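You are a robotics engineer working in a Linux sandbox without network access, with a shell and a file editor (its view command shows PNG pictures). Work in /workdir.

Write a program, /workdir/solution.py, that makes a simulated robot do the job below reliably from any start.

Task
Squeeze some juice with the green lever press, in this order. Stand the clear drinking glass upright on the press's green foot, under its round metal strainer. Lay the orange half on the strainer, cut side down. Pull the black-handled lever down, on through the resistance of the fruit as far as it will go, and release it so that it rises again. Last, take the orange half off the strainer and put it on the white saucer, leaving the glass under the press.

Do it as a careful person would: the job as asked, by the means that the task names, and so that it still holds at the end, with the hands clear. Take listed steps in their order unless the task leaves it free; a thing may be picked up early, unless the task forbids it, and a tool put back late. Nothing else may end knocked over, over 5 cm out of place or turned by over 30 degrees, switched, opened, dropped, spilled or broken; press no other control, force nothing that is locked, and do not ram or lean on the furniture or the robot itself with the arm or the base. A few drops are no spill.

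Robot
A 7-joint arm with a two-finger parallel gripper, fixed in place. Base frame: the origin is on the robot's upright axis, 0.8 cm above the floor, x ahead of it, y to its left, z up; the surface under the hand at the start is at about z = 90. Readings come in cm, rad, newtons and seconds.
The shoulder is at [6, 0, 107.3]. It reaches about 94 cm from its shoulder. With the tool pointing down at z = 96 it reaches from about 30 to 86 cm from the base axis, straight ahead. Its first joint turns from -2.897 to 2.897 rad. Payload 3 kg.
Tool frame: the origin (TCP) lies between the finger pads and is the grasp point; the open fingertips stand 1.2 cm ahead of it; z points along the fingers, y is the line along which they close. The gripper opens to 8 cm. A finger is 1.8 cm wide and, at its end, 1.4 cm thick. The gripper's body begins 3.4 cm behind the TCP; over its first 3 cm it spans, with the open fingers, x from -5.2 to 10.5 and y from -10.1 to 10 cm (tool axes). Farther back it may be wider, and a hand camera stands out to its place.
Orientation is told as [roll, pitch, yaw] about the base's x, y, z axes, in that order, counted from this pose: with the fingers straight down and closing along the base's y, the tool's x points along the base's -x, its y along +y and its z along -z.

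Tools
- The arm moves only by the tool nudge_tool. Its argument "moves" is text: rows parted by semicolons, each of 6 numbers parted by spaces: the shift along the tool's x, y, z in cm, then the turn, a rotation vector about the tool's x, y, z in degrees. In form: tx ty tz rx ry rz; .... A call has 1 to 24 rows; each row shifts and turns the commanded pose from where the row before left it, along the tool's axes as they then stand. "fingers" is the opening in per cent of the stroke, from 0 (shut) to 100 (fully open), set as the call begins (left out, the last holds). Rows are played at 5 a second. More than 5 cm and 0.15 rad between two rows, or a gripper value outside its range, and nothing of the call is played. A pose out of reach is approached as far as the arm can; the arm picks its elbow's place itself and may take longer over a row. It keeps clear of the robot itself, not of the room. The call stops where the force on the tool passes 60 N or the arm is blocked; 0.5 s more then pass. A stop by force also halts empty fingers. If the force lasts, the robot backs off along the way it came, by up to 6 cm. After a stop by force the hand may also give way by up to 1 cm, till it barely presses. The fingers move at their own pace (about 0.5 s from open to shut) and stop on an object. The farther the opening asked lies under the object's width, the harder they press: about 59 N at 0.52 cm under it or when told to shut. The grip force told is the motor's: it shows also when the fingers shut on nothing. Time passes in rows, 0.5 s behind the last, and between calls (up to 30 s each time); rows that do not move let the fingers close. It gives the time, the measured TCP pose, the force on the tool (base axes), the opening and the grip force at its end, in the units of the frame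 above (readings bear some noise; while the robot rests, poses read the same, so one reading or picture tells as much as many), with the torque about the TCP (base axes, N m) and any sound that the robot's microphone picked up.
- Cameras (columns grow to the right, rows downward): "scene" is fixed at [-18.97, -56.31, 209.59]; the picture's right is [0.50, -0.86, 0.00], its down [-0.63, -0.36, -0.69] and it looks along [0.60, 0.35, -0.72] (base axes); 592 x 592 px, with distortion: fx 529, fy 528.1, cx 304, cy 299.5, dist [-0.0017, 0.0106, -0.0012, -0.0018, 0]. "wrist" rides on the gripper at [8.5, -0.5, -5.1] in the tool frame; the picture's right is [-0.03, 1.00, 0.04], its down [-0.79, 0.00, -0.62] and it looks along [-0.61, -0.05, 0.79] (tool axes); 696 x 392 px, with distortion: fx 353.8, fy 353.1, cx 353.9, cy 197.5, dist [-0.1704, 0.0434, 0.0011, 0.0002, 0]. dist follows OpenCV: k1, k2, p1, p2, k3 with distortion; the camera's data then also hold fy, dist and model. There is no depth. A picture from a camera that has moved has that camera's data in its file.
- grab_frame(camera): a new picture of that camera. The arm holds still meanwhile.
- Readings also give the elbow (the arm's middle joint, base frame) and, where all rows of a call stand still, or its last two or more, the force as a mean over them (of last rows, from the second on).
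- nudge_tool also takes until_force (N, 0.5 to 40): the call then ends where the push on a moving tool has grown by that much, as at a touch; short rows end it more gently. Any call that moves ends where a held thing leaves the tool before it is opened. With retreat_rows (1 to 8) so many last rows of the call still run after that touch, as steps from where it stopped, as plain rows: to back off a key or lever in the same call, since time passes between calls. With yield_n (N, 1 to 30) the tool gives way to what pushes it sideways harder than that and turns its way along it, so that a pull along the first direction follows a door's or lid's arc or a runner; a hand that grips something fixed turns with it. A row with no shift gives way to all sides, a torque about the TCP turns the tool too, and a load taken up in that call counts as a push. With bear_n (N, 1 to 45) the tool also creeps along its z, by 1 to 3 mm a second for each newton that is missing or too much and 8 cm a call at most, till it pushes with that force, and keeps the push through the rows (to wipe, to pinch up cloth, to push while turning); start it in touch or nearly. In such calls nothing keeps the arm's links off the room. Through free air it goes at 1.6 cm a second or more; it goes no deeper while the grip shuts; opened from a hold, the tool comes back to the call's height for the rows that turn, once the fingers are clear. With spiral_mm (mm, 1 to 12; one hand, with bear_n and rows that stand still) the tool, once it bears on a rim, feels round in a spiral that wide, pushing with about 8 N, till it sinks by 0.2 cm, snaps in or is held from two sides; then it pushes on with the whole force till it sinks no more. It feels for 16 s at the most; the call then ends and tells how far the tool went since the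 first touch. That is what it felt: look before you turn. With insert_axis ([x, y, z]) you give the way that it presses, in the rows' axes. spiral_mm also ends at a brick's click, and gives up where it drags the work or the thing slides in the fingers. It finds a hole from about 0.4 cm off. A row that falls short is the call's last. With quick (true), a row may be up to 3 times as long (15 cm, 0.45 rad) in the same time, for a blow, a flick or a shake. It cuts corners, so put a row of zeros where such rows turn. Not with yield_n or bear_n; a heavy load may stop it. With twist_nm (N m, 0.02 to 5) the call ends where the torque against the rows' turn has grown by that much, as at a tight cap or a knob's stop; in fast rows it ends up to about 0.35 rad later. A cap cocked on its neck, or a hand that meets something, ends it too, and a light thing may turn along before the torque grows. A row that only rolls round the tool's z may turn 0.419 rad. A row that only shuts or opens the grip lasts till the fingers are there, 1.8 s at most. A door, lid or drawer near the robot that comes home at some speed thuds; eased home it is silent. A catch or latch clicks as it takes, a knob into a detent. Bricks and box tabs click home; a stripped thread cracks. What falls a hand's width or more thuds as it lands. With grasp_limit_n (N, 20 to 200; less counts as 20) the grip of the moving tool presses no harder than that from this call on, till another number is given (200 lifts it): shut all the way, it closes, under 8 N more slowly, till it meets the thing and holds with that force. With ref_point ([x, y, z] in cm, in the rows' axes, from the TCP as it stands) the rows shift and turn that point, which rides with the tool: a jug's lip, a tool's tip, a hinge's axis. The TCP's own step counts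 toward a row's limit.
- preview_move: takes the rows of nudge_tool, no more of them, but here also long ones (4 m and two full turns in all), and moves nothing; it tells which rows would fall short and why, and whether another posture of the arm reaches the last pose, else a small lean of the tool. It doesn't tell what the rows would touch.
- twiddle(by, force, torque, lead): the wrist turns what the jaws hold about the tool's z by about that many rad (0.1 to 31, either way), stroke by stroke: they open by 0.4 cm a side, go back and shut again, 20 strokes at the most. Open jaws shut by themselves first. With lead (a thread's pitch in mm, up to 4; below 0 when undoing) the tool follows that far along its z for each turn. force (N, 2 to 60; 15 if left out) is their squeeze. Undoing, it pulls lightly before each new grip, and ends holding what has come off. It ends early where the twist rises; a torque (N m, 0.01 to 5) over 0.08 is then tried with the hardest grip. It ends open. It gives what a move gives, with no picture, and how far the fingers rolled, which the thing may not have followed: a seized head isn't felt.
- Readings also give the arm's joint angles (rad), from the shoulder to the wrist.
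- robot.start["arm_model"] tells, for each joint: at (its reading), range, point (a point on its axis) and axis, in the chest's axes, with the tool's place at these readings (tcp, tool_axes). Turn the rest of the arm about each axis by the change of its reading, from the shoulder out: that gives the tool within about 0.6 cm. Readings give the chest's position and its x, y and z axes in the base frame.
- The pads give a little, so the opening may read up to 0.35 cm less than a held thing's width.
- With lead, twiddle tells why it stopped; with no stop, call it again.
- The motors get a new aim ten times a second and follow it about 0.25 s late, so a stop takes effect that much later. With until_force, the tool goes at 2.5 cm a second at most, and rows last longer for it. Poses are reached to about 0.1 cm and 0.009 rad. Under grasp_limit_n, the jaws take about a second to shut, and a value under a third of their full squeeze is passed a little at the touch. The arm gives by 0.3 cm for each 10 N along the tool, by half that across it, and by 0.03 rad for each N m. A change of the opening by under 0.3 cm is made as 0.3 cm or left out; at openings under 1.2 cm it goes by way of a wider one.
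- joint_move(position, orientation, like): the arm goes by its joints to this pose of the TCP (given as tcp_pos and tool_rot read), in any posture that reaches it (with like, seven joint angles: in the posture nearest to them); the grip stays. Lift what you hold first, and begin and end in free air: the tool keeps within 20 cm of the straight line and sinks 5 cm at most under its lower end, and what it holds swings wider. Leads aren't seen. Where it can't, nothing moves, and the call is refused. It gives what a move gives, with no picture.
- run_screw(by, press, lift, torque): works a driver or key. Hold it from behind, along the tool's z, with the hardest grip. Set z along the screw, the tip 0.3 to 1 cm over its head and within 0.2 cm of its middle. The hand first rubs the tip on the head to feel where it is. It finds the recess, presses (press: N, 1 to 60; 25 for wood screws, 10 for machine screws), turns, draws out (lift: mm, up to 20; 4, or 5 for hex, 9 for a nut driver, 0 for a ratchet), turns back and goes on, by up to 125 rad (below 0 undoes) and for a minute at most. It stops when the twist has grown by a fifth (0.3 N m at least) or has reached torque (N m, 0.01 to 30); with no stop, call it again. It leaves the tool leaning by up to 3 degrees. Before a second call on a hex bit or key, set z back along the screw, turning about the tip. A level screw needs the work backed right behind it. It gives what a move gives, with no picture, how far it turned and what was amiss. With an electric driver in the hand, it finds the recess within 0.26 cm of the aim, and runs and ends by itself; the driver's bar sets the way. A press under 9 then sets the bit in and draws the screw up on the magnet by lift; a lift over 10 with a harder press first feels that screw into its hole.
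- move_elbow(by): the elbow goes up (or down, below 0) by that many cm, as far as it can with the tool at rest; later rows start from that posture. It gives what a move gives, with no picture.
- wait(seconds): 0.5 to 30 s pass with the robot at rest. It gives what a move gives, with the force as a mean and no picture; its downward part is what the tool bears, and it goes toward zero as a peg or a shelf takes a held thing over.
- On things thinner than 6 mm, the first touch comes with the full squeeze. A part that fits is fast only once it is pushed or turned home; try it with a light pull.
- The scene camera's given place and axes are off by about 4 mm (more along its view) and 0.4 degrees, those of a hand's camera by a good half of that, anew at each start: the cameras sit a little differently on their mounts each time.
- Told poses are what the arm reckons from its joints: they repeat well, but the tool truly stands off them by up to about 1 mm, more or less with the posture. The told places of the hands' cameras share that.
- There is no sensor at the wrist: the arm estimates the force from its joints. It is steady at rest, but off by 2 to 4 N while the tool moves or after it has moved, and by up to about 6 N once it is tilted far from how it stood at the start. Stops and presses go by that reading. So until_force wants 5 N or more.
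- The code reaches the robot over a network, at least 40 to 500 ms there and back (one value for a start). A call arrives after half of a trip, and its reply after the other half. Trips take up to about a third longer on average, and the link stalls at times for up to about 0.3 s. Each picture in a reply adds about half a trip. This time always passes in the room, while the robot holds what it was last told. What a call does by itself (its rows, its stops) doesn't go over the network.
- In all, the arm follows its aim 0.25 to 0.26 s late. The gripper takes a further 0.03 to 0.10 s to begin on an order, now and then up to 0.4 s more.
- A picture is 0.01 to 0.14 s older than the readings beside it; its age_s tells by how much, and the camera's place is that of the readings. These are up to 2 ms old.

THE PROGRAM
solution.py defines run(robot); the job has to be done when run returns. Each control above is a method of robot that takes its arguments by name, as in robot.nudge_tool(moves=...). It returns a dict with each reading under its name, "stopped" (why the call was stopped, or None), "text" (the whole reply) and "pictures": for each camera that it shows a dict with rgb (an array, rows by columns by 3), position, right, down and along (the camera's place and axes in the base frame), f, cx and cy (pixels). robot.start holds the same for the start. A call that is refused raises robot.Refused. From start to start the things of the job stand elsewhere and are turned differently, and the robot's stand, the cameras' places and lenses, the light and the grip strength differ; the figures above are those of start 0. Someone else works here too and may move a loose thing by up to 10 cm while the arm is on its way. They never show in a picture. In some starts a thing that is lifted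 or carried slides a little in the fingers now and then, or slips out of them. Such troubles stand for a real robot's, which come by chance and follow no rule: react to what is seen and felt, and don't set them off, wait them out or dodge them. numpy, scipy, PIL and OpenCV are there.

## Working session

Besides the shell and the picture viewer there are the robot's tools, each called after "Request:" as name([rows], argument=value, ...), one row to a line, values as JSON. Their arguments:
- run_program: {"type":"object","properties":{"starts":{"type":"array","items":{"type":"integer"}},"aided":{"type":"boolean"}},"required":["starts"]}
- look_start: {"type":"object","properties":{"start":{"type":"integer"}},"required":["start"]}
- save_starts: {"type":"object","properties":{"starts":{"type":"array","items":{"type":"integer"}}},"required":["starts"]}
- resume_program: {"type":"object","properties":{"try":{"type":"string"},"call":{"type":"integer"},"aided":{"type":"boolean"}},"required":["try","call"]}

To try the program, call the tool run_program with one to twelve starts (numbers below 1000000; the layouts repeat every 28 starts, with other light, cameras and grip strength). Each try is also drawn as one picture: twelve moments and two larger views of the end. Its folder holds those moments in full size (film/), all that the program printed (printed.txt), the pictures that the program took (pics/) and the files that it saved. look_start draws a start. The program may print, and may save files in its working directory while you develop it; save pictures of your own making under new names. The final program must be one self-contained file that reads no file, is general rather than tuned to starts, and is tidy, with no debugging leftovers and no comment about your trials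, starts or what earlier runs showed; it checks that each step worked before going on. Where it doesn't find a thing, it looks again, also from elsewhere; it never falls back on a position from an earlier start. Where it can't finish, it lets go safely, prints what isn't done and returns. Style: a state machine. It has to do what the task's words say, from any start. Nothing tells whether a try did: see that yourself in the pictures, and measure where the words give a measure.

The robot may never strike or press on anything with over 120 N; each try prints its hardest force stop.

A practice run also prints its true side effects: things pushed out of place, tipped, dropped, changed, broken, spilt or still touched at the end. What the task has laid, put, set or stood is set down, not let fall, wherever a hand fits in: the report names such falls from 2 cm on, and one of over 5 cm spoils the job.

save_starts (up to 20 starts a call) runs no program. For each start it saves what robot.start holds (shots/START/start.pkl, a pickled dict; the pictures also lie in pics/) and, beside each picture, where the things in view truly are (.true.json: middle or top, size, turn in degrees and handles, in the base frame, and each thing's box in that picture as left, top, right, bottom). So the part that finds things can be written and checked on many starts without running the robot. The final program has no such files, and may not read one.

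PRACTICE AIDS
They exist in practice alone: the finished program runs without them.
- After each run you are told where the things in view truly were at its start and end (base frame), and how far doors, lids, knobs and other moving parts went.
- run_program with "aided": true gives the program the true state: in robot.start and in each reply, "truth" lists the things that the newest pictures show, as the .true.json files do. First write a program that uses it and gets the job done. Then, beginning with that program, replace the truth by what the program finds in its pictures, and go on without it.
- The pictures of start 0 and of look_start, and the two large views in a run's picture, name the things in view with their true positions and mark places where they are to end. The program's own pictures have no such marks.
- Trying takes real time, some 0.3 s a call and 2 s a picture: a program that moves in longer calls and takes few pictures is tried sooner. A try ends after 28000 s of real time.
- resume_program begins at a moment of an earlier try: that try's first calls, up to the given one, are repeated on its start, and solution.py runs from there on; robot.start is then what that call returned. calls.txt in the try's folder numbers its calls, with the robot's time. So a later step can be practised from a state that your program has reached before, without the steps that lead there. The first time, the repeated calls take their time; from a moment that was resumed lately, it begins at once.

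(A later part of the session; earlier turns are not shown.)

```bash
cd /workdir && cat src/30_arm.py src/40_routes.py
```

```text
# ---------------------------------------------------------------- the arm

def reading_pose(reading):
    return Pose(np.array(reading["tcp_pos"], float),
                Rotation.from_euler("xyz", reading["tool_rot"]).as_matrix() @ TOOL_DOWN)


def picture_pose(picture):
    axes = np.column_stack([picture["right"], picture["down"], picture["along"]])
    return Pose(np.array(picture["position"], float), Rotation.from_matrix(axes).as_matrix())


class Arm:
    """The robot's controls, in the press frame."""

    def __init__(self, robot, space):
        self.robot, self.space = robot, space
        self.reading = robot.start
        self.aim = reading_pose(robot.start)

    @property
    def q(self):
        return np.array(self.reading["joint angles"])

    @property
    def pose(self):
        return relative(self.space.site, reading_pose(self.reading))

    @property
    def aimed_pose(self):
        return relative(self.space.site, self.aim)

    @property
    def force(self):
        return np.array(self.reading["ft_force"]) @ self.space.site.axes

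    @property
    def opening(self):
        return self.reading["gripper_width"]

    def glide(self, poses, step=3.0, **options):
        """Move through poses in straight lines; return why the arm stopped early, or None."""
        rows, last = [], self.aim
        for pose in poses:
            for target in between(last, compose(self.space.site, pose), step, min(0.1, 0.05 * step)):
                move = relative(last, target)
                row = [*move.point, *Rotation.from_matrix(move.axes).as_rotvec(degrees=True)]
                rows.append(" ".join(f"{value:.4f}" for value in row))
                last = target
        for first in range(0, len(rows), 24):
            self.reading = self.robot.nudge_tool(moves="; ".join(rows[first:first + 24]), **options)
            if self.reading["stopped"]:
                self.aim = reading_pose(self.reading)
                return self.reading["stopped"]
        self.aim = last
        return None

    def move(self, poses, step=3.0, **options):
        """Like glide, where a stop is a setback."""
        stopped = self.glide(poses, step, **options)
        if stopped:
            raise Setback(stopped)

    def creep(self, poses):
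        """Move slowly where things are near; meeting one is a setback."""
        self.move(poses, 1.5, until_force=11)

    def touch(self, pose):
        """Move very slowly towards a pose till something is met; tell whether it was."""
        self.rest()
        stopped = self.glide([pose], 0.25, until_force=6)
        return bool(stopped) and "force" in stopped

    def rest(self, rows=3, **options):
        self.reading = self.robot.nudge_tool(moves="; ".join(["0 0 0 0 0 0"] * rows), **options)
        if self.reading["stopped"]:
            self.aim = reading_pose(self.reading)

    def grip(self, force):
        self.rest(7, fingers=0, grasp_limit_n=force)

    def open(self, width=FULL_OPENING):
        self.rest(4, fingers=100 * width / FULL_OPENING, grasp_limit_n=200)

    def travel(self, goal, load=()):
        """Go to a posture by the joints, round whatever is in the way."""
        if abs(goal - self.q).max() < 0.03:
            return
        path = self.space.joint_path(self.q, goal, load)
        if path is None:
            raise Setback("no free way for the arm")
        for start, end in zip(path, path[1:]):
            stops = np.linspace(start, end, int(abs(end - start).max() / 0.6) + 2)
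            for last, q in zip(stops, stops[1:]):
                origins, axes = link_frames(np.linspace(last, q, 5)[1:])
                way = [Pose(*frame) for frame in zip(origins[:, 6], axes[:, 6])]
                try:
                    self.reading = self.robot.joint_move(
                        position=way[-1].point.tolist(), like=q.tolist(),
                        orientation=Rotation.from_matrix(way[-1].axes @ TOOL_DOWN).as_euler("xyz").tolist())
                except self.robot.Refused:
                    self.move([relative(self.space.site, pose) for pose in way])
                self.aim = reading_pose(self.reading) if self.reading["stopped"] else way[-1]
                if self.reading["stopped"]:
                    raise Setback(self.reading["stopped"])


# ---------------------------------------------------------------- ways to take and put things

Grip = namedtuple("Grip", "tilt height setback")
Hook = namedtuple("Hook", "top_roll facing")

# The flatter grip reaches an orange half that lies far back on the strainer.
ORANGE_GRIP, FLATTER_ORANGE_GRIP = Grip(23 * DEG, 2.1, 0.0), Grip(31 * DEG, 2.1, 0.7)
HOOK_RADIUS, HOOK_DEPTH = HANDLE_END - 1.8, 2.0

# How far in front of the spout the glass is set down to change the grip, and in the end.
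STAGING_DISTANCE, FINAL_DISTANCE = 6.6, 0.6
CARRY_HEIGHT = 2.1

# Stations of the tool before it grips: so far back and up from the grip, maybe at another tilt.
ABOVE_GLASS = ((7, 15, 10 * DEG), (1.5, 7.5, 10 * DEG), (3, 4.5), (3.5, 1), (0, 0))
SLANT_TO_GLASS = ((11, 15, 22 * DEG), (5.5, 9.5, 22 * DEG), (4.5, 4.5), (3.5, 1), (0, 0))
BESIDE_GLASS = ((17, 18, 18 * DEG), (12, 13, 22 * DEG), (9, 5), (4.5, 0.7), (0, 0))
FAR_BESIDE_GLASS = ((21, 21, 18 * DEG), (17, 16, 22 * DEG), (14, 3), (4.5, 0.3), (0, 0))
ABOVE_COUNTER = ((8, 13), (3.5, 6.5), (0.5, 2.8), (0, 0))
ABOVE_STRAINER = ((12, 9.5), (3.5, 6.5), (0.5, 2.8), (0, 0))
ONTO_STRAINER = ((12, 5), (3.5, 4.5), (0.5, 2.8), (0, 0))

# Stations of the tool after it has gripped the orange half, and after it has let go of a thing.
OFF_COUNTER = ((0, 3), (0, 5))
OFF_STRAINER = ((0, STRAINER_RIM + 1), (11, STRAINER_RIM + 1))
WAYS_OUT = (((0.5, 4), (7, 13)), ((0.5, 4), (3.5, 6.5)), ((4.5, 1), (9, 10)), ((4.5, 0.5), (10, 6)),
            ((9, 0.3), (16, 4)))

# Where the hand looks over the counter from: x, y, z, heading and tilt in degrees.
SURVEY_STATIONS = ((-22, 2, 38, 0, -15), (-13, 16, 31, -30, 5), (-21, -25, 37, 10, -15), (-13, -16, 29, 45, 8))
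SPARE_STATIONS = ((-10, -18, 33, 0, -8), (-24, -36, 35, 0, -18), (-25, -12, 33, 0, -20), (-13, 0, 33, 0, 12),
                  (-23, 16, 33, 0, -18), (-6, 18, 33, 0, -5))


def grip_pose(grip, base, heading, back=0.0, up=0.0, tilt=None):
    """The tool that grips a thing standing at base, or stands back and up from there."""
    point = base - (grip.setback + back) * ahead(heading) + (grip.height + up) * UP
    return tool_pose(point, heading, grip.tilt if tilt is None else tilt)


def gripped_base(grip, pose):
    """Where a thing's base is while the tool grips it at a pose."""
    return pose.point + grip.setback * ahead(heading_of(pose)) - grip.height * UP


def approach(grip, base, heading, stations):
    return [grip_pose(grip, base, heading, *station) for station in stations]


def retreat(pose, stations):
    return [shifted(pose, up * UP - back * ahead(heading_of(pose))) for back, up in stations]


def heading_of(pose):
    return np.arctan2(-pose.axes[0, 1], pose.axes[1, 1])


def headings(limit):
    return np.arange(-limit, limit + 1, 10) * DEG


def before_spout(distance, heading):
    return FOOT_TOP * UP - distance * ahead(heading)


def load_balls(grip, thing):
    """Balls in the tool frame that cover a gripped thing."""
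    tool = grip_pose(grip, np.zeros(3), 0.0)
    centres = [(thing.radius - 1.0) * ahead(angle) + height * UP
               for angle in np.arange(8) * 45 * DEG for height in np.arange(1.0, thing.height - 1, 3.6)]
    return [(*((centre - tool.point) @ tool.axes), 1.0) for centre in centres]


def glass_grip(glass, tilt):
    """The deepest grip across the glass that leaves its rim clear of the palm."""
    setback = np.sin(tilt) * np.clip(glass.radius - 2.55, 0.7, 1.15)
    depth = (PALM_DEPTH - 0.4 - (glass.radius - setback) * np.sin(tilt)) / np.cos(tilt)
    return Grip(tilt, glass.height - np.clip(depth, 1.0, 2.5), setback)


def flat_glass_grip(glass, camera_ball):
    """The flattest grip, to fit under the strainer, that keeps the hand camera off the ground."""
    x, _, z, radius = camera_ball
    for tilt in np.arange(64, 44, -1) * DEG:
        grip = glass_grip(glass, tilt)
        if grip.height - x * np.sin(tilt) - z * np.cos(tilt) - radius > 1.1:
            break
    return grip


def slide(grip, start, heading):
    """Poses that lift the glass just off the foot and take it under the spout."""
    return [shifted(start, 0.6 * UP), grip_pose(grip, before_spout(FINAL_DISTANCE, heading), heading, up=0.6)]


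def detours(start, end, random, count, rise):
    """Pairs of poses to pass between two poses, from the straight way to wide swings, with their costs."""
    turn = wrap(heading_of(end) - heading_of(start))
    for spread in np.linspace(0, 1, count):
        swing = spread * np.append(random.normal((-4, 0), 8), random.uniform(0, rise))
        yield [Pose(start.point + part * (end.point - start.point) + swing + random.normal(0, (4, 4, 0)) * spread,
                    turn_about(2, part * turn + random.normal(0, 0.4) * spread) @ start.axes)
               for part in np.sort(random.uniform(size=2))], 2 * swing[2] / rise


def length_along_edge(poses):
    """How far a way runs just outside the press's foot, where a thing could not land flat."""
    corners = np.array([pose.point[:2] for pose in poses])
    x, y = np.linspace(corners[:-1], corners[1:], 40).T
    outside = outside_distance(np.maximum(FOOT_FRONT - x, x - FOOT_BACK), abs(y) - FOOT_SIDE)
    return (abs(outside - 2.2) < 1.7).mean(1) @ np.linalg.norm(np.diff(corners, axis=0), axis=1)


def hook_pose(hook, angle, back=0.0):
    """The tool with the handle between its palm and its pads, at an angle of the lever.

    The hand rolls round the handle on the way: a finger draws it from the side at the top, and the
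    palm bears on it from above at the bottom, so the pull never depends on friction.
    """
    outward = lever_point(angle, 1.0) - PIVOT
    side = np.array([0.0, 1.0, 0.0])
    roll = hook.top_roll * np.clip(1 - angle / (54 * DEG), 0, 1)
    x, z = hook.facing * outward, np.cos(roll) * np.cross(outward, side) + np.sin(roll) * side
    return Pose(lever_point(angle, HOOK_RADIUS) + (HOOK_DEPTH - back) * z, np.column_stack([x, np.cross(z, x), z]))


def lever_angle(pose):
    """The angle of the lever whose handle lies against the palm of the tool at a pose."""
    arm = pose.point - HOOK_DEPTH * pose.axes[:, 2] - PIVOT
    return LEVER_TRAVEL - np.arctan2(arm[2], -arm[0])
```

```bash
cd /workdir && cat src/50_view.py src/60_eyes.py
```

```text
# ---------------------------------------------------------------- pictures

def circles(*profile):
    """Points on level circles, each given by its radius and height."""
    return np.array([radius * ahead(angle) + height * UP
                     for radius, height in profile for angle in np.arange(0, 360, 7.5) * DEG])


def lattice(*ranges):
    return np.array(list(product(*ranges)), float)


FOOT_SHAPE = lattice(*(np.array([(FOOT_FRONT, FOOT_BACK), (-FOOT_SIDE, FOOT_SIDE), (0, FOOT_TOP)]) + [0.07, -0.07]))
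COLUMN_SHAPE = lattice((8, 13), (-2.4, 2.4), (FOOT_TOP, 28))
STRAINER_SHAPE = circles((0.6, 15.7), (STRAINER_RADIUS, STRAINER_TOP - 0.8),
                         (STRAINER_RADIUS, STRAINER_TOP + STRAINER_RIM))
ORANGE_SHAPE = circles((ORANGE_RADIUS, 0.2), (3.55, 1.2), (2.9, 2.45), (1.2, ORANGE_HEIGHT))
SAUCER_SHAPE = circles((SAUCER_RADIUS, SAUCER_HEIGHT))
FINGER_SHAPE = np.vstack([lattice((-1.1, 1.1), (-0.3, 1.8), [1.4]), lattice((-1.4, 1.4), (-0.3, 3.4), [-PALM_DEPTH])])

Trace = namedtuple("Trace", "points normals pixels")


class View:
    """A picture, with its camera's pose; hidden are convex shapes that block the sight."""

    def __init__(self, picture, pose, hidden=()):
        self.picture, self.pose = picture, pose
        rgb = cv2.GaussianBlur(np.float32(picture["rgb"]), (0, 0), 0.6)
        red, green, blue = np.moveaxis(np.log(rgb + 10), 2, 0)
        self.brightness = (red + green + blue) / 3
        self.greenness = 2 * green - red - blue
        self.green_edge = (rgb[..., 1] - rgb[..., 0]) / rgb.mean()
        self.redness = red - green
        self.paleness = blue - red / 2
        self.blocked = np.zeros_like(red)
        for shape in hidden:
            cv2.fillConvexPoly(self.blocked, cv2.convexHull(np.int32(self.project(shape))), np.nan)

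    def project(self, points, pose=None):
        """Pixels of points; those behind the camera come out far outside the picture."""
        pose, lens = pose or self.pose, self.picture
        x, y, z = np.moveaxis((points - pose.point) @ pose.axes, -1, 0)
        z = np.maximum(z, 0.55 * np.hypot(x, y) + 1e-6)
        x, y = x / z, y / z
        k1, k2, p1, p2, k3 = lens["dist"]
        square = x * x + y * y
        gain = 1 + square * (k1 + square * (k2 + square * k3)) + 2 * (p1 * y + p2 * x)
        return np.stack([lens["f"] * (x * gain + p2 * square) + lens["cx"],
                         lens["fy"] * (y * gain + p1 * square) + lens["cy"]], -1)

    def sample(self, image, pixels):
        """An image's values at a table of pixels; NaN where they are out of sight."""
        return cv2.remap(image + self.blocked, np.float32(pixels), None, cv2.INTER_LINEAR, borderValue=np.nan)

    def shows(self, points):
        return np.isfinite(self.sample(self.brightness, self.project(points)[None])[0])

    def scale(self, point):
        """Pixels to a cm at a point."""
        return self.picture["f"] / np.linalg.norm(point - self.pose.point)

    def outline(self, shape, count):
        """Evenly spaced points on a convex shape's outline, and their outward normals in the picture."""
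        rays = shape - self.pose.point
        rays = Rotation.align_vectors([UP], [rays.mean(0)])[0].apply(rays)
        corners = cv2.convexHull(np.float32(rays[:, :2] / rays[:, 2:]), returnPoints=False)[:, 0]
        loop = shape[np.append(corners, corners[0])]
        way = np.append(0, np.linalg.norm(np.diff(loop, axis=0), axis=1).cumsum())
        stations = (np.arange(count)[:, None] + [0.5, 0.51]) * way[-1] / count
        points = np.stack([np.interp(stations, way, column) for column in loop.T], -1)
        along = np.diff(self.project(points), axis=1)[:, 0]
        return points[:, 0], along[:, ::-1] * [1, -1] / (np.linalg.norm(along, axis=1, keepdims=True) + 1e-9)

    def trace(self, image, shape, reach, line=False, count=80):
        """Where a shape's outline shows, up to reach from its place, and how much of it is in sight.

        The outline is a drop of the image's values going outward, or else a dark line.
        """
        points, normals = self.outline(shape, count)
        scale = self.scale(shape.mean(0))
        blur = max(1.0, 0.08 * scale)
        offsets = np.arange(-reach * scale - 3 * blur, reach * scale + 3 * blur, 0.25)
        pixels = self.project(points)[:, None] + offsets[:, None] * normals[:, None]
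        profiles = self.sample(image, pixels)
        seen = np.isfinite(profiles).all(1)
        order = 2 if line else 1
        response = gaussian_filter1d(np.nan_to_num(profiles), 4 * blur, order=order) * (-4 * blur) ** order
        response[:, abs(offsets) > reach * scale] = 0
        found = seen & (response.max(1) > 0.02)
        return Trace(points[found], normals[found], pixels[found, response[found].argmax(1)]), seen.sum()

    def misses(self, trace, points=None, pose=None):
        """How many pixels outside the traced outline its points lie."""
        pixels = self.project(trace.points if points is None else points, pose)
        return ((pixels - trace.pixels) * trace.normals).sum(1)

    def fit(self, image, shape, base, reaches, line=False, leeway=(0.15, 0.005)):
        """Fit a shape that stands near base: its base, size factor, and the share of outline that fits.

        The leeway tells how freely its height and its size factor may change.
        """
        def misses(guess):
            return self.misses(trace, base + guess[:3] + (1 + guess[3]) * spokes) / tolerance

        def errors(guess):
            miss = misses(guess)
            return np.append(miss / np.sqrt(1 + miss ** 2), guess[2:] / leeway)

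        change, tolerance = np.zeros(4), 0.7 + 0.04 * self.scale(base + shape.mean(0))
        for reach in reaches:
            trace, seen = self.trace(image, base + change[:3] + (1 + change[3]) * shape, reach, line)
            if len(trace.points) < 20:
                return base, 1.0, 0.0
            spokes = (trace.points - base - change[:3]) / (1 + change[3])
            change = min((change + [*shift, 0, 0] for shift in reach * lattice(*[np.linspace(-1, 1, 13)] * 2)),
                         key=lambda guess: np.minimum(abs(misses(guess)), 3).sum())
            change = least_squares(errors, change, x_scale=[1, 1, 1, 0.2]).x
        return base + change[:3], 1 + change[3], (abs(misses(change)) < 1.5).sum() / max(seen, 50)

    def rings(self, image, area, height, radii, cell, line=False, count=3):
        """The likeliest level rings over an area at a height, as pairs of centre and radius."""
        x, y = np.meshgrid(*(np.arange(low - radii[-1], high + radii[-1], cell) for low, high in area))
        points = np.stack([x, y, np.full_like(x, height)], -1)
        plan = self.sample(image, self.project(points))
        seen = cv2.erode(np.uint8(np.isfinite(plan)), np.ones((7, 7)))
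        plan = np.nan_to_num(plan)
        if line:
            plan = cv2.morphologyEx(plan, cv2.MORPH_BLACKHAT, cv2.getStructuringElement(cv2.MORPH_ELLIPSE, (7, 7)))
            xx, xy, yy = (gaussian_filter(plan, 1.2, order) for order in ((0, 2), (1, 1), (2, 0)))
            directions = yy - xx - 2j * xy
        else:
            directions = -gaussian_filter(plan, 1.0, (0, 1)) - 1j * gaussian_filter(plan, 1.0, (1, 0))
        directions *= seen / (abs(directions) + 0.015)
        steps = np.arange(-int(radii[-1] / cell) - 2, int(radii[-1] / cell) + 3)
        offsets = steps + 1j * steps[:, None]
        scores = []
        for radius in radii:
            weights = np.exp(-(abs(offsets) - radius / cell) ** 2)
            kernel = weights / weights.sum() * np.exp(1j * np.angle(offsets) * (2 if line else 1))
            scores.append(sum(cv2.filter2D(part(directions), -1, part(kernel), borderType=cv2.BORDER_CONSTANT)
                              for part in (np.real, np.imag)))
        score, size, found = np.max(scores, 0), np.argmax(scores, 0), []
        for _ in range(count):
            best = np.unravel_index(score.argmax(), score.shape)
            found.append((points[best], radii[size[best]]))
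            score[np.hypot(x - x[best], y - y[best]) < radii[0]] = -1
        return found


def press_site(view):
    """The press frame, roughly, from the green parts in a view with a base-frame pose; or None."""
    green = np.clip((view.greenness - np.median(view.greenness) - 0.12) / 0.15, 0, 1) * (view.green_edge > 0.02)

    def overlap(site):
        drawing = np.zeros(green.shape, np.uint8)
        for shape, colour in ((FOOT_SHAPE, 1), (COLUMN_SHAPE, 1), (STRAINER_SHAPE[::4], 0)):
            pixels = view.project(site[:3] + shape @ turn_about(2, site[3]).T)
            cv2.fillConvexPoly(drawing, cv2.convexHull(np.int32(pixels + 0.5)), colour)
        around = cv2.dilate(drawing, np.ones((15, 15))) - drawing
        return cv2.mean(green, drawing)[0] - cv2.mean(green, around)[0]

    def climb(site):
        score = overlap(site)
        for step in (3.0, 1.5, 0.7, 0.3):
            while True:
                trials = site + step * np.kron([[1], [-1]], [[1, 0, 0, 0], [0, 1, 0, 0], [0, 0, 0, 3 * DEG]])
                scores = [overlap(trial) for trial in trials]
                if max(scores) <= score:
                    break
                site, score = trials[np.argmax(scores)], max(scores)
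        return score, site

    places = lattice(np.arange(-50, 110, 2.5), np.arange(-110, 110, 2.5), [COUNTER_LEVEL])
    patch = circles((4, FOOT_TOP), (7, FOOT_TOP), (10, FOOT_TOP))[::3]
    place = places[np.nansum(view.sample(green, view.project(places[:, None] + patch)), 1).argmax()]
    facing = np.arctan2(place[1], place[0])
    score, site = max((climb(np.append(place, facing + turn * DEG)) for turn in range(-75, 76, 30)),
                      key=lambda result: result[0])
    return Pose(site[:3], turn_about(2, site[3])) if score > 0.55 else None


# ---------------------------------------------------------------- finding things

COUNTER_AREA = ((-31, 24), (-55, 34))
STRAINER_AREA = ((-6, 4), (-6, 6))

# How a thing shows: in which image, its shape, and the level ring that it is searched by.
Model = namedtuple("Model", "image shape ring_radius ring_height cell line reaches")


class Eyes:
    """Finds the press and the loose things with the hand camera."""

    def __init__(self, robot, arm):
        self.robot, self.arm, self.space = robot, arm, arm.space
        self.mount_error = np.zeros(6)
        self.foot_traces, self.rings = [], []
        self.sizes = {"orange": (ORANGE_RADIUS, ORANGE_HEIGHT), "saucer": (SAUCER_RADIUS, SAUCER_HEIGHT)}
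        self.models = {"orange": Model("redness", ORANGE_SHAPE, ORANGE_RADIUS, 1.2, 0.4, False, (1.5, 0.4)),
                       "saucer": Model("paleness", SAUCER_SHAPE, SAUCER_RADIUS, SAUCER_HEIGHT, 0.25, False, (0.8, 0.4))}

    @staticmethod
    def camera_pose(picture, site, mount_error):
        correction = Pose(mount_error[:3], Rotation.from_rotvec(mount_error[3:]).as_matrix())
        return relative(site, compose(picture_pose(picture), correction))

    def look(self, hidden=()):
        """A new view of the hand camera, with shapes besides the fingers that block it."""
        picture = self.robot.grab_frame(camera="wrist")["pictures"]["wrist"]
        tool, finger = self.arm.pose, FINGER_SHAPE + [0, self.arm.opening / 2, 0]
        fingers = [tool.point + finger * [1, side, 1] @ tool.axes.T for side in (1, -1)]
        return View(picture, self.camera_pose(picture, self.space.site, self.mount_error), [*fingers, *hidden])

    def register(self, view):
        """Fit the press frame and the camera's mounting to the foot's outline in this and earlier views."""
        def site_of(guess):
            return Pose(guess[:3], turn_about(2, guess[3]))

        def misses(guess, seen_in, trace):
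            return seen_in.misses(trace, pose=self.camera_pose(seen_in.picture, site_of(guess), guess[4:]))

        def errors(guess, softness):
            miss = np.concatenate([misses(guess, *pair) for pair in self.foot_traces + [(view, trace)]])
            return np.concatenate([0.5 * miss / np.sqrt(1 + (miss / softness) ** 2),
                                   [guess[2] - COUNTER_LEVEL], guess[4:7] / 0.2, guess[7:] / 0.004])

        site = self.space.site
        fit = np.array([*site.point, np.arctan2(site.axes[1, 0], site.axes[0, 0]), *self.mount_error])
        for reach in (1.2, 0.5) if self.foot_traces else (5.0, 2.5, 1.2, 0.5):
            trace, _ = view.trace(view.green_edge, FOOT_SHAPE, reach, count=120)
            fit = least_squares(errors, fit, x_scale="jac", args=(reach * reach * 6,)).x
            view.pose = self.camera_pose(view.picture, site_of(fit), fit[4:])
        fits = (abs(misses(fit, view, trace)) < 1.5).sum() > 50
        if fits:
            self.space.site, self.mount_error = site_of(fit), fit[4:]
            self.foot_traces.append((view, trace))
        for each in [view] + [pair[0] for pair in self.foot_traces]:
            each.pose = self.camera_pose(each.picture, self.space.site, self.mount_error)
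        return fits

    def measure_glass(self, view):
        """Add a view's dark rings to those seen before; the rim is at the height where most of them agree."""
        heights, eye, image = np.arange(8.5, 11.5, 0.02), view.pose.point, view.brightness
        for centre, radius in view.rings(image, COUNTER_AREA, heights.mean(), np.arange(2.7, 4.1, 0.1), 0.1, True):
            centre, factor, share = view.fit(image, circles((radius, 0)), centre, (0.4, 0.25), True, (0.01, 0.1))
            ground = self.space.ground(centre)
            if share > 0.6 and ground is not None:
                reach = (eye[2] - ground - heights[:, None]) / (eye[2] - centre[2])
                self.rings.append((eye, eye * [1, 1, 0] + reach * [*(centre - eye)[:2], radius * factor]))
        pairs = np.array([(first, second) for (here, first), (there, second) in combinations(self.rings, 2)
                          if np.linalg.norm(here - there) > 8]).reshape(-1, 2, len(heights), 3)
        agreement = np.maximum(1 - (((pairs[:, 0] - pairs[:, 1]) / [0.5, 0.5, 0.12]) ** 2).sum(2), 0)
        best = agreement.sum(0).argmax()
        if agreement[:, best].sum() > 0.4 and 0 < best < len(heights) - 1:
            radius, height = np.median(pairs[agreement[:, best] > 0, :, best, 2]), heights[best]
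            rim = circles((radius, height))
            self.sizes["glass"] = radius + RIM_LINE_INSET, height
            self.models["glass"] = Model("brightness", rim, radius, height, 0.1, True, (0.5, 0.25))

    def sightings(self, name, view):
        """Places where a view shows a thing, each with the share of its outline that fits there."""
        model, eye = self.models[name], view.pose.point
        image, lift = getattr(view, model.image), model.ring_height * UP
        guesses = [self.space.things[name].base + lift] if name in self.space.things else []
        for area, level in [(COUNTER_AREA, FOOT_TOP / 2)] + [(STRAINER_AREA, STRAINER_TOP)] * (name == "orange"):
            if eye[2] > level + model.ring_height + 4:
                guesses += [centre for centre, _ in view.rings(
                    image, area, level + model.ring_height, model.ring_radius * np.array([0.94, 0.98, 1.02, 1.06]),
                    model.cell, model.line)]
        for centre in guesses:
            ground, ray = self.space.ground(centre), centre - eye
            if ground is not None and -ray[2] > 0.38 * np.linalg.norm(ray):
                base = eye + ray * (ground + lift[2] - eye[2]) / ray[2] - lift
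                base, _, share = view.fit(image, model.shape, base, model.reaches, model.line)
                glass = self.space.things.get("glass")
                is_juice = name == "orange" and glass and np.linalg.norm(base - glass.base) < 6
                if share > 0.55 and not is_juice:
                    yield share, np.append(base[:2], ground)

    def find(self, name, views):
        """Note the place of a thing on which several views agree best; tell whether there is one."""
        seen = [list(self.sightings(name, view)) for view in views] if name in self.models else []

        def support(sighting):
            shares = [max((share for share, base in each if np.linalg.norm(base - sighting[1]) < 1.5), default=0.5)
                      for each in seen]
            return sum(shares) - 0.5 * len(seen), sighting[0]

        best = max((sighting for each in seen for sighting in each), key=support, default=None)
        # Any dark ring can pass for the rim of the glass in one view, so that takes a second one.
        if not best or support(best)[0] < (0.55 if name == "glass" else 0.25):
            return False
        self.space.things[name] = Thing(best[1], *self.sizes[name])
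        return True

    def track(self, name, view):
        """Note where a view shows a thing now; the farther from its last place, the better it has to fit."""
        thing = self.space.things[name]
        score, base = max(((share - 0.08 * np.sqrt(np.linalg.norm(base - thing.base)), base)
                           for share, base in self.sightings(name, view)), key=lambda pair: pair[0], default=(0, None))
        if score > 0.5:
            self.space.things[name] = Thing(base, *self.sizes[name])
        return score > 0.5

    def sees_glass_walls(self):
        """Whether both sides of the glass show where they should, in a view from beside it."""
        view, glass = self.look(), self.space.things["glass"]
        ray = glass.base - view.pose.point
        heights = np.linspace(0.3, 0.9, 24)[:, None, None] * glass.height
        across = np.arange(-0.5, 0.51, 0.02)[:, None]
        radii = glass.radius * np.interp(heights, (0, glass.height), (GLASS_TAPER, 1)) + across
        shares = []
        for side in (1, -1):
            spoke = ahead(np.arctan2(-ray[1], -ray[0]) + side * np.arccos(glass.radius / np.hypot(*ray[:2])))
            band = view.sample(view.brightness, view.project(glass.base + radii * spoke + heights * UP))
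            slopes = abs(gaussian_filter1d(band, 1.5, order=1))
            shares.append(np.nan_to_num(gaussian_filter1d(slopes, 2) / 0.012).clip(0, 1).mean(0).max())
        return min(shares) > 0.75

    def sees_lever_up(self):
        """Whether the black handle shows at the top of its way."""
        view = self.look()
        handle = lever_point(0, np.linspace(HANDLE_START + 1, HANDLE_END - 2, 20))
        brightness = view.sample(view.brightness, view.project(handle)[None])
        return (brightness < np.median(view.brightness) - 0.7).mean() > 0.5

    def sees_juice(self, view):
        """Whether the bottom of the glass shows orange rather than the green of the foot."""
        bottom = self.space.things["glass"].base + circles((1.5, 1.5))
        return (view.sample(view.redness, view.project(bottom)[None]) > 0.15).mean() > 0.4
```

```bash
cd /workdir && cat src/70_job.py
```

```text
# ---------------------------------------------------------------- the job

class State(Enum):
    FIND_PRESS = auto()
    SURVEY = auto()
    TAKE_GLASS = auto()
    STAGE_GLASS = auto()
    SLIDE_GLASS = auto()
    INSPECT = auto()
    TAKE_ORANGE = auto()
    LOAD_ORANGE = auto()
    HOOK_LEVER = auto()
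    PULL_LEVER = auto()
    RELEASE_LEVER = auto()
    SERVE_ORANGE = auto()
    RECOVER = auto()
    DONE = auto()
    GIVEN_UP = auto()


MOST_SETBACKS = 10
MOST_TRIES_TO_LET_GO = 5
SQUEEZE_FORCE = 57.0  # newtons, just under the arm's force stop

# What the hand holds, in which grip, and the poses that it has passed with it.
Hold = namedtuple("Hold", "name grip way")


class Job:
    """The state machine: each state has a method of its name, which returns the next state."""

    def __init__(self, robot):
        start = robot.start
        self.robot = robot
        self.space = Space(start["arm_model"]["range"],
                           relative(reading_pose(start), picture_pose(start["pictures"]["wrist"])))
        self.things = self.space.things
        self.arm = Arm(robot, self.space)
        self.eyes = Eyes(robot, self.arm)
        self.hold = self.hook = None
        self.set_down_by_hand = set()
        self.pulled = self.squeezed = self.walls_doubted = False
        self.setbacks = 0

    def run(self):
        state = State.FIND_PRESS
        while state not in (State.DONE, State.GIVEN_UP):
            try:
                state = getattr(self, state.name.lower())()
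            except (Setback, self.robot.Refused) as setback:
                print(f"{state.name}: {setback}")
                self.setbacks += 1
                state = State.RECOVER if self.setbacks < MOST_SETBACKS + MOST_TRIES_TO_LET_GO else State.GIVEN_UP
        if state is State.DONE:
            print("Done: the juice is in the glass under the press, and the orange half is on the saucer.")
        else:
            print("Not done: " + ("; ".join(text for _, text in self.open_steps()) or "the last check") + ".")

    # ------------------------------------------------------------ what is left to do

    def stands_at(self, name, place, tolerance):
        return name in self.things and np.linalg.norm(self.things[name].base - place) < tolerance

    def is_placed(self, name, place, tolerance):
        return name in self.set_down_by_hand and self.stands_at(name, place, tolerance)

    def open_steps(self):
        """The steps that remain by what was last seen, in order: their first states and their words."""
        if not self.is_placed("glass", FOOT_TOP * UP, 1.6):
            yield State.TAKE_GLASS, "standing the glass under the strainer"
        if not self.squeezed:
            if not self.is_placed("orange", STRAINER_TOP * UP, 1.1):
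                yield State.TAKE_ORANGE, "laying the orange half on the strainer"
            yield State.HOOK_LEVER, "squeezing it with the lever"
        saucer = self.things.get("saucer")
        if not (self.squeezed and saucer and self.is_placed("orange", saucer.base, 2.5)):
            yield State.TAKE_ORANGE, "putting the orange half on the saucer"

    def next_step(self):
        return next((state for state, _ in self.open_steps()), State.DONE)

    # ------------------------------------------------------------ ways for the hand

    def load(self):
        return load_balls(self.hold.grip, self.things[self.hold.name]) if self.hold else ()

    def plan(self, routes, touching=(), loaded=slice(0)):
        """The poses of the best of some routes that lead on from where the hand is, or None."""
        routes = [route._replace(poses=[self.arm.pose] + route.poses, q=self.arm.q) for route in routes]
        return next((route.poses[1:] for route in self.space.passable(routes, touching, self.load(), loaded)), None)

    def landings(self, ways, touching):
        """Those of some ways to put a thing down that the arm can follow in any posture, the best first."""
        routes = [Route(poses, 0.0, index) for index, poses in enumerate(ways)]
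        return self.space.passable(self.space.entries(routes, self.arm.q), touching)

    def glass_landings(self, grip, flat):
        """Ways to stand the glass on the foot; if the arm can, they go on into the flat grip and under the spout."""
        ways, halfway = [], glass_grip(self.things["glass"], (grip.tilt + flat.tilt) / 2)
        for heading in headings(80):
            spot = before_spout(STAGING_DISTANCE, heading)
            ways.append([*approach(grip, spot, heading, ((6, CARRY_HEIGHT), (0.7, CARRY_HEIGHT), (0, 0))),
                         grip_pose(halfway, spot, heading, 0.8), *approach(flat, spot, heading, ((0.8, 0), (0, 0))),
                         *slide(flat, grip_pose(flat, spot, heading), heading)])
        landings = self.landings(ways, ("glass",)) or self.landings([way[:3] for way in ways], ("glass",))
        if not landings:
            raise Setback("the hand cannot stand the glass on the foot")
        return landings

    def orange_landings(self, grip):
        """Ways to lay the orange where it belongs next."""
        base, stations = STRAINER_TOP * UP, ONTO_STRAINER
        if self.squeezed:
            base, stations = self.things["saucer"].base + SAUCER_FLOOR * UP, ABOVE_COUNTER
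        landings = self.landings([approach(grip, base, heading, stations) for heading in headings(120)],
                                 ("orange", "saucer"))
        if not landings:
            raise Setback("the hand cannot reach the place for the orange")
        return landings

    def plan_carry(self, leaving, landings, touching, loaded, rise):
        """Poses that lead through the leaving ones and two free ones into one of some landings, or None."""
        ways = {route.detail: route.poses for route in landings}.values()
        for _ in range(3):
            routes = [Route(leaving + pair + way, cost + 0.4 * length_along_edge(leaving + pair + way))
                      for way in ways
                      for pair, cost in detours(leaving[-1], way[0], self.space.random, 300 // len(ways), rise)]
            poses = self.plan(routes, touching, loaded)
            if poses:
                return poses
        return None

    # ------------------------------------------------------------ moves that the states share

    def enter(self, routes, touching=(), towards=None):
        """Bring the empty hand to the first pose of the best of some routes; that route, or None.

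        Postures near the one towards which it will go on are preferred. After setbacks the choice varies.
        """
        routes = [route._replace(cost=route.cost + self.space.random.uniform(0, max(self.setbacks - 1, 0)))
                  for route in routes]
        routes = self.space.entries(routes, self.arm.q) if towards is None else self.space.entries(routes, towards, 1.0)
        for route in self.space.passable(routes, touching, room=1.5)[:1]:
            self.arm.travel(route.q)
            self.arm.move(route.poses[:1])
            return route
        return None

    def close_in(self, name, stations):
        """Look at a thing from each station in turn; tell whether it has stayed in its place."""
        for order, pose in enumerate(stations):
            self.go([pose])
            before = self.things[name].base
            if not self.look_for(name):
                self.go(stations[:1])
                if order and self.look_for(name):
                    return False
                raise Setback(f"the {name} is not to be seen where it was")
            if not self.stands_at(name, before, 0.6 if order else 1.2):
                self.go(stations[:1])
                return False
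        return True

    def look_for(self, name):
        held = [gripped_base(self.hold.grip, self.arm.pose) + 1.15 * (ORANGE_SHAPE - 0.5 * UP)] if self.hold else []
        view = self.eyes.look(held)
        if name == "glass":
            self.eyes.measure_glass(view)
        return self.eyes.track(name, view)

    def go(self, poses, step=2.5):
        """Move through free air, and make sure that what is held is still there."""
        self.arm.move(poses, step)
        if self.hold:
            self.hold.way.extend(poses)
            if not self.holding():
                raise Setback(f"the {self.hold.name} has left the fingers")

    def holding(self):
        return 4.8 < self.arm.opening < 7.9 and self.arm.reading["gripper_force"] > 5

    def grasp(self, name, grip, force):
        self.arm.grip(force)
        if not self.holding():
            raise Setback(f"the fingers shut to {self.arm.opening} cm, which is no grip on the {name}")
        self.hold = Hold(name, grip, [self.arm.pose])
        self.set_down_by_hand.discard(name)

    def carry_orange(self):
        """Carry the orange to the start of a way to lay it down; the poses of that way."""
        pose, landings = self.arm.pose, self.orange_landings(self.hold.grip)
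        leaving = retreat(pose, OFF_STRAINER if pose.point[2] > STRAINER_TOP else OFF_COUNTER)
        poses = self.plan_carry(leaving, landings, ("orange", "saucer"), slice(1, -1), 12)
        self.go(leaving[:1], 1.0)
        if poses:
            self.go(poses[1:5], 2.0)
            return poses[4:]
        self.go(leaving[1:], 2.0)
        self.arm.travel(landings[0].q, self.load())
        self.go(landings[0].poses[:1])
        return landings[0].poses

    def set_down(self, pose):
        """Lower what is held till it stands, with the tool at about a pose, and let go of it."""
        name, grip, _ = self.hold
        for _ in range(2):
            met = self.arm.touch(shifted(pose, -0.9 * UP))
            if self.arm.pose.point[2] < pose.point[2] + 0.4:
                break
        if not (met and self.holding()):
            raise Setback(f"the {name} was not felt to come down on anything")
        if name == "orange":
            # The fingertips are down in a dish here: they rise a little before each bit that they spread.
            eased = shifted(pose, (max(self.arm.pose.point[2] - pose.point[2], 0) + 0.35) * UP)
            self.arm.move([eased])
            self.arm.open(2 * ORANGE_RADIUS + 0.1)
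            self.arm.move([shifted(eased, 0.6 * UP)])
        self.arm.open()
        self.hold = None
        self.things[name] = self.things[name]._replace(base=gripped_base(grip, pose))
        self.set_down_by_hand.add(name)

    def withdraw(self):
        """Take the open hand back and up from what is between its fingers."""
        pose = self.arm.pose
        routes = [Route(retreat(pose, stations), 20.0 * rank) for rank, stations in enumerate(WAYS_OUT)]
        poses = self.plan(routes, tuple(self.things)) or [shifted(pose, -far * pose.axes[:, 2]) for far in (5, 8)]
        self.arm.creep(poses[:1])
        self.arm.move(poses[1:], 2.0)

    def swing_lever(self, angle):
        """Take the hooked hand along the lever's arc to an angle."""
        for _ in range(4):
            now = lever_angle(self.arm.aimed_pose)
            angles = np.linspace(now, angle, int(abs(angle - now) / (1.5 * DEG)) + 2)[1:]
            stopped = self.arm.glide([hook_pose(self.hook, each) for each in angles], 2.0)
            if not stopped:
                return
            if "left the tool" not in stopped:
                break
        raise Setback(stopped)

    def let_lever_go(self):
        """Let the lever rise with the hand, open the fingers near the top and draw them off."""
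        self.swing_lever(2 * DEG)
        self.arm.open()
        self.arm.move([hook_pose(self.hook, 0, 1), hook_pose(self.hook, 0, 9)], 1.5)
        self.hook = None

    # ------------------------------------------------------------ the states

    def find_press(self):
        """Find the press roughly; the hand is drawn in between looks, in case it hides it."""
        for _ in range(4):
            for camera in ("scene", "wrist"):
                picture = self.robot.grab_frame(camera=camera)["pictures"][camera]
                site = press_site(View(picture, picture_pose(picture)))
                if site:
                    self.space.site = site
                    if self.space.clearance(self.arm.q)[0] < 7:
                        shift = self.space.way_out(self.arm.q, self.arm.pose, 1.5)
                        self.arm.move([shifted(self.arm.pose, shift)], 1.5)
                    return State.SURVEY
            x, y, _ = self.arm.pose.point
            self.arm.glide([shifted(self.arm.pose, 4 * UP - 6 * ahead(np.arctan2(y, x)))], until_force=10)
        print("The press is not to be seen.")
        return State.GIVEN_UP

    def survey(self):
        """Look over the counter from several sides: fix the press frame and find the loose things."""
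        views, measured, unseen = [], 0, ()
        for x, y, z, heading, tilt in SURVEY_STATIONS + SPARE_STATIONS:
            routes = [Route([tool_pose([x + forth, y, z + up], (heading + turn) * DEG, (tilt + lean) * DEG)] * 2,
                            0.3 * (abs(forth) + up) + 0.1 * (abs(turn) + lean))
                      for forth, up, turn, lean in product((-4, 0, 4), (0, 4), (-20, 0, 20), (0, 10))]
            if not self.enter(routes):
                continue
            views.append(self.eyes.look())
            if len(self.eyes.foot_traces) < 4:
                self.eyes.register(views[-1])
            if len(views) >= len(SURVEY_STATIONS) and len(self.eyes.foot_traces) >= 2:
                for view in views[measured:]:
                    self.eyes.measure_glass(view)
                measured = len(views)
                unseen = [name for name in ("glass", "saucer", "orange") if not self.eyes.find(name, views)]
                if not unseen:
                    return State.INSPECT if self.pulled and not self.squeezed else self.next_step()
        for name in unseen:
            self.things.pop(name, None)
        self.setbacks += 3
        raise Setback("not found: " + ", ".join(unseen or ["the foot of the press"]))

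    def take_glass(self):
        """Grip the glass across its outside: steeply to carry it, flat if it is on the foot already."""
        def way_in(tilt, heading, stations):
            return approach(glass_grip(self.things["glass"], tilt), self.things["glass"].base, heading, stations)

        for _ in range(5):
            flat = flat_glass_grip(self.things["glass"], self.space.balls[-1, 1:])
            route, then = None, State.SLIDE_GLASS
            if self.things["glass"].base[2] > 0:
                ways = product([flat.tilt], headings(100), (BESIDE_GLASS, FAR_BESIDE_GLASS))
                route = self.enter([Route(way_in(*way) + slide(flat, way_in(*way)[-1], part * way[1]), 0.0, way)
                                    for way in ways for part in (1, 0.6)], ("glass",))
            if not route:
                options = [(32 * DEG, ABOVE_GLASS), (32 * DEG, SLANT_TO_GLASS), (15 * DEG, ABOVE_GLASS),
                           (46 * DEG, BESIDE_GLASS), (flat.tilt, FAR_BESIDE_GLASS)]
                routes = [Route(way_in(tilt, heading, stations), 2.0 * rank, (tilt, heading, stations))
                          for rank, (tilt, stations) in enumerate(options) for heading in headings(120)]
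                landings = self.glass_landings(glass_grip(self.things["glass"], 32 * DEG), flat)
                route, then = self.enter(routes, ("glass",), landings[0].q), State.STAGE_GLASS
            if not route:
                raise Setback("the hand cannot get at the glass")
            if not self.close_in("glass", route.poses[:2]):
                continue
            poses = way_in(*route.detail)
            self.arm.creep(poses[2:4])
            if not self.eyes.sees_glass_walls() and not self.walls_doubted:
                self.walls_doubted = True
                self.arm.creep(poses[2:0:-1])
                self.arm.move(poses[:1])
                continue
            self.walls_doubted = False
            self.arm.creep(poses[4:])
            self.grasp("glass", glass_grip(self.things["glass"], route.detail[0]), 40)
            return then
        raise Setback("the glass does not stay in one place")

    def stage_glass(self):
        """Carry the glass low to the front of the foot, and change to the flat grip there."""
        flat = flat_glass_grip(self.things["glass"], self.space.balls[-1, 1:])
        lifted = [shifted(self.arm.pose, (FOOT_TOP + CARRY_HEIGHT - self.things["glass"].base[2]) * UP)]
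        landings = self.glass_landings(self.hold.grip, flat)
        short = [route._replace(poses=route.poses[:3]) for route in landings]
        poses = (self.plan_carry(lifted, landings, ("glass",), slice(1, 5), 4)
                 or self.plan_carry(lifted, short, ("glass",), slice(1, 5), 4))
        if not poses:
            raise Setback("no free way to the foot for the glass")
        self.go(poses[:1], 1.0)
        self.go(poses[1:5], 1.8)
        self.set_down(poses[5])
        if len(poses) == 6:
            self.withdraw()
            return State.TAKE_GLASS
        self.arm.creep(poses[6:9])
        self.grasp("glass", flat, 40)
        return State.SLIDE_GLASS

    def slide_glass(self):
        """Take the glass in the flat grip under the spout and stand it there."""
        heading = heading_of(self.arm.pose)
        routes = [Route(slide(self.hold.grip, self.arm.pose, part * heading), 5 - 5 * part) for part in (1, 0.8, 0.6)]
        poses = self.plan(routes, ("glass",)) or routes[0].poses
        self.arm.creep(poses)
        self.set_down(shifted(poses[-1], -0.6 * UP))
        self.withdraw()
        return State.INSPECT

    def inspect(self):
        """Look at the press from the front: the glass, any juice in it, and the orange if it was loaded."""
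        unseen = ["glass", "orange"] if self.stands_at("orange", STRAINER_TOP * UP, STRAINER_RADIUS) else ["glass"]
        for side, up in ((0, 9.5), (-25, 7.5), (25, 11)):
            routes = [Route([grip_pose(ORANGE_GRIP, STRAINER_TOP * UP, heading, 13, up, 17 * DEG)] * 2,
                            5 * abs(heading - side * DEG)) for heading in headings(50)]
            if self.enter(routes):
                view = self.eyes.look()
                unseen = [name for name in unseen if not self.eyes.track(name, view)]
                self.squeezed |= self.pulled and self.eyes.sees_juice(view)
                if not unseen and self.squeezed == self.pulled:
                    return self.next_step()
        self.pulled = self.squeezed or (self.pulled and bool(unseen))
        raise Setback("not seen at the press: " + ", ".join(unseen or ["juice"]))

    def take_orange(self):
        """Grip the orange half low across its dome, wherever it lies."""
        for _ in range(5):
            base = self.things["orange"].base
            stations = ABOVE_STRAINER if base[2] > STRAINER_TOP - 1 else ABOVE_COUNTER
            touching = ("orange", "saucer") if self.stands_at("saucer", base, SAUCER_RADIUS + 2.5) else ("orange",)
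            for grip in (ORANGE_GRIP, FLATTER_ORANGE_GRIP):
                routes = [Route(approach(grip, base, heading, stations), abs(heading)) for heading in headings(150)]
                route = self.enter(routes, touching, self.orange_landings(grip)[0].q)
                if route:
                    break
            else:
                raise Setback("the hand cannot get at the orange")
            if self.close_in("orange", route.poses[:2]):
                self.arm.creep([shifted(pose, self.things["orange"].base - base) for pose in route.poses[2:]])
                self.grasp("orange", grip, 28)
                return State.SERVE_ORANGE if self.squeezed else State.LOAD_ORANGE
        raise Setback("the orange does not stay in one place")

    def load_orange(self):
        """Lay the orange half in the middle of the strainer, cut side down as it was taken."""
        poses = self.carry_orange()
        self.go(poses[1:3], 1.2)
        self.set_down(poses[3])
        self.withdraw()
        return State.INSPECT

    def hook_lever(self):
        """Bring the palm against the handle from the side and close the fingers loosely behind it."""
        hooks = [Hook(side * roll * DEG, facing)
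                 for side, roll, facing in product((1, -1), (85, 95, 105, 120, 135), (1, -1))]
        route = self.enter([Route([hook_pose(hook, 0, 9)] + [hook_pose(hook, angle * DEG) for angle in range(0, 73, 6)],
                                  5 * abs(hook.top_roll), hook) for hook in hooks], ("lever",))
        if not route:
            raise Setback("the hand cannot follow the lever")
        self.hook = route.detail
        self.arm.creep([hook_pose(self.hook, 0, 1.2)])
        met = self.arm.touch(hook_pose(self.hook, 0, -1.5))
        self.arm.move([hook_pose(self.hook, 0)])
        self.arm.open(1.3)
        if not met or self.arm.opening > 2.1:
            raise Setback("the handle is not felt inside the fingers")
        return State.PULL_LEVER

    def pull_lever(self):
        """Pull the lever onto the fruit, then bear on it as hard as the arm may while the juice runs."""
        self.swing_lever(LEVER_TRAVEL - 9 * DEG)
        force = SQUEEZE_FORCE
        for _ in range(2):
            self.arm.rest()
            while (lack := force - np.linalg.norm(self.arm.force)) > 1.5:
                angle = lever_angle(self.arm.aimed_pose) + np.clip(lack / 12, 0.2, 2.0) * DEG
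                if angle > LEVER_TRAVEL + 7 * DEG:
                    break
                if self.arm.glide([hook_pose(self.hook, angle)] * 3, 0.3):
                    force -= 2
            self.pulled |= lever_angle(self.arm.pose) > LEVER_TRAVEL - 6 * DEG and lack < 12
            self.arm.rest(20)
        return State.RELEASE_LEVER

    def release_lever(self):
        """Let the lever up again, and see that it has risen."""
        self.let_lever_go()
        if not self.pulled:
            raise Setback("the lever stopped short of the end of its way")
        if not self.eyes.sees_lever_up():
            raise Setback("the handle is not seen at the top of its way")
        return State.INSPECT

    def serve_orange(self):
        """Carry the orange half to the saucer, make sure where that is, and lay it in the middle."""
        for _ in range(5):
            base = self.things["saucer"].base
            poses = self.carry_orange()
            if self.close_in("saucer", poses[:2]):
                offset = self.things["saucer"].base - base
                self.go([shifted(poses[2], offset)], 1.2)
                self.set_down(shifted(poses[3], offset))
                self.withdraw()
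                view = self.eyes.look()
                seen = self.eyes.track("saucer", view) and self.eyes.track("orange", view)
                return State.INSPECT if seen else State.SURVEY
        raise Setback("the saucer does not stay in one place")

    def recover(self):
        """Let go safely: the lever is led up, and a held thing goes back to where it was taken."""
        if self.hook:
            self.let_lever_go()
        else:
            way = self.hold.way if self.hold and self.holding() else []
            while len(way) > 1:
                self.arm.creep([way.pop()])
            if way and self.arm.pose.point[2] > way[0].point[2] + 0.3:
                self.set_down(way.pop())
            self.hold = None
            self.arm.open()
            self.withdraw()
        return State.SURVEY if self.setbacks < MOST_SETBACKS else State.GIVEN_UP


def run(robot):
    Job(robot).run()
```

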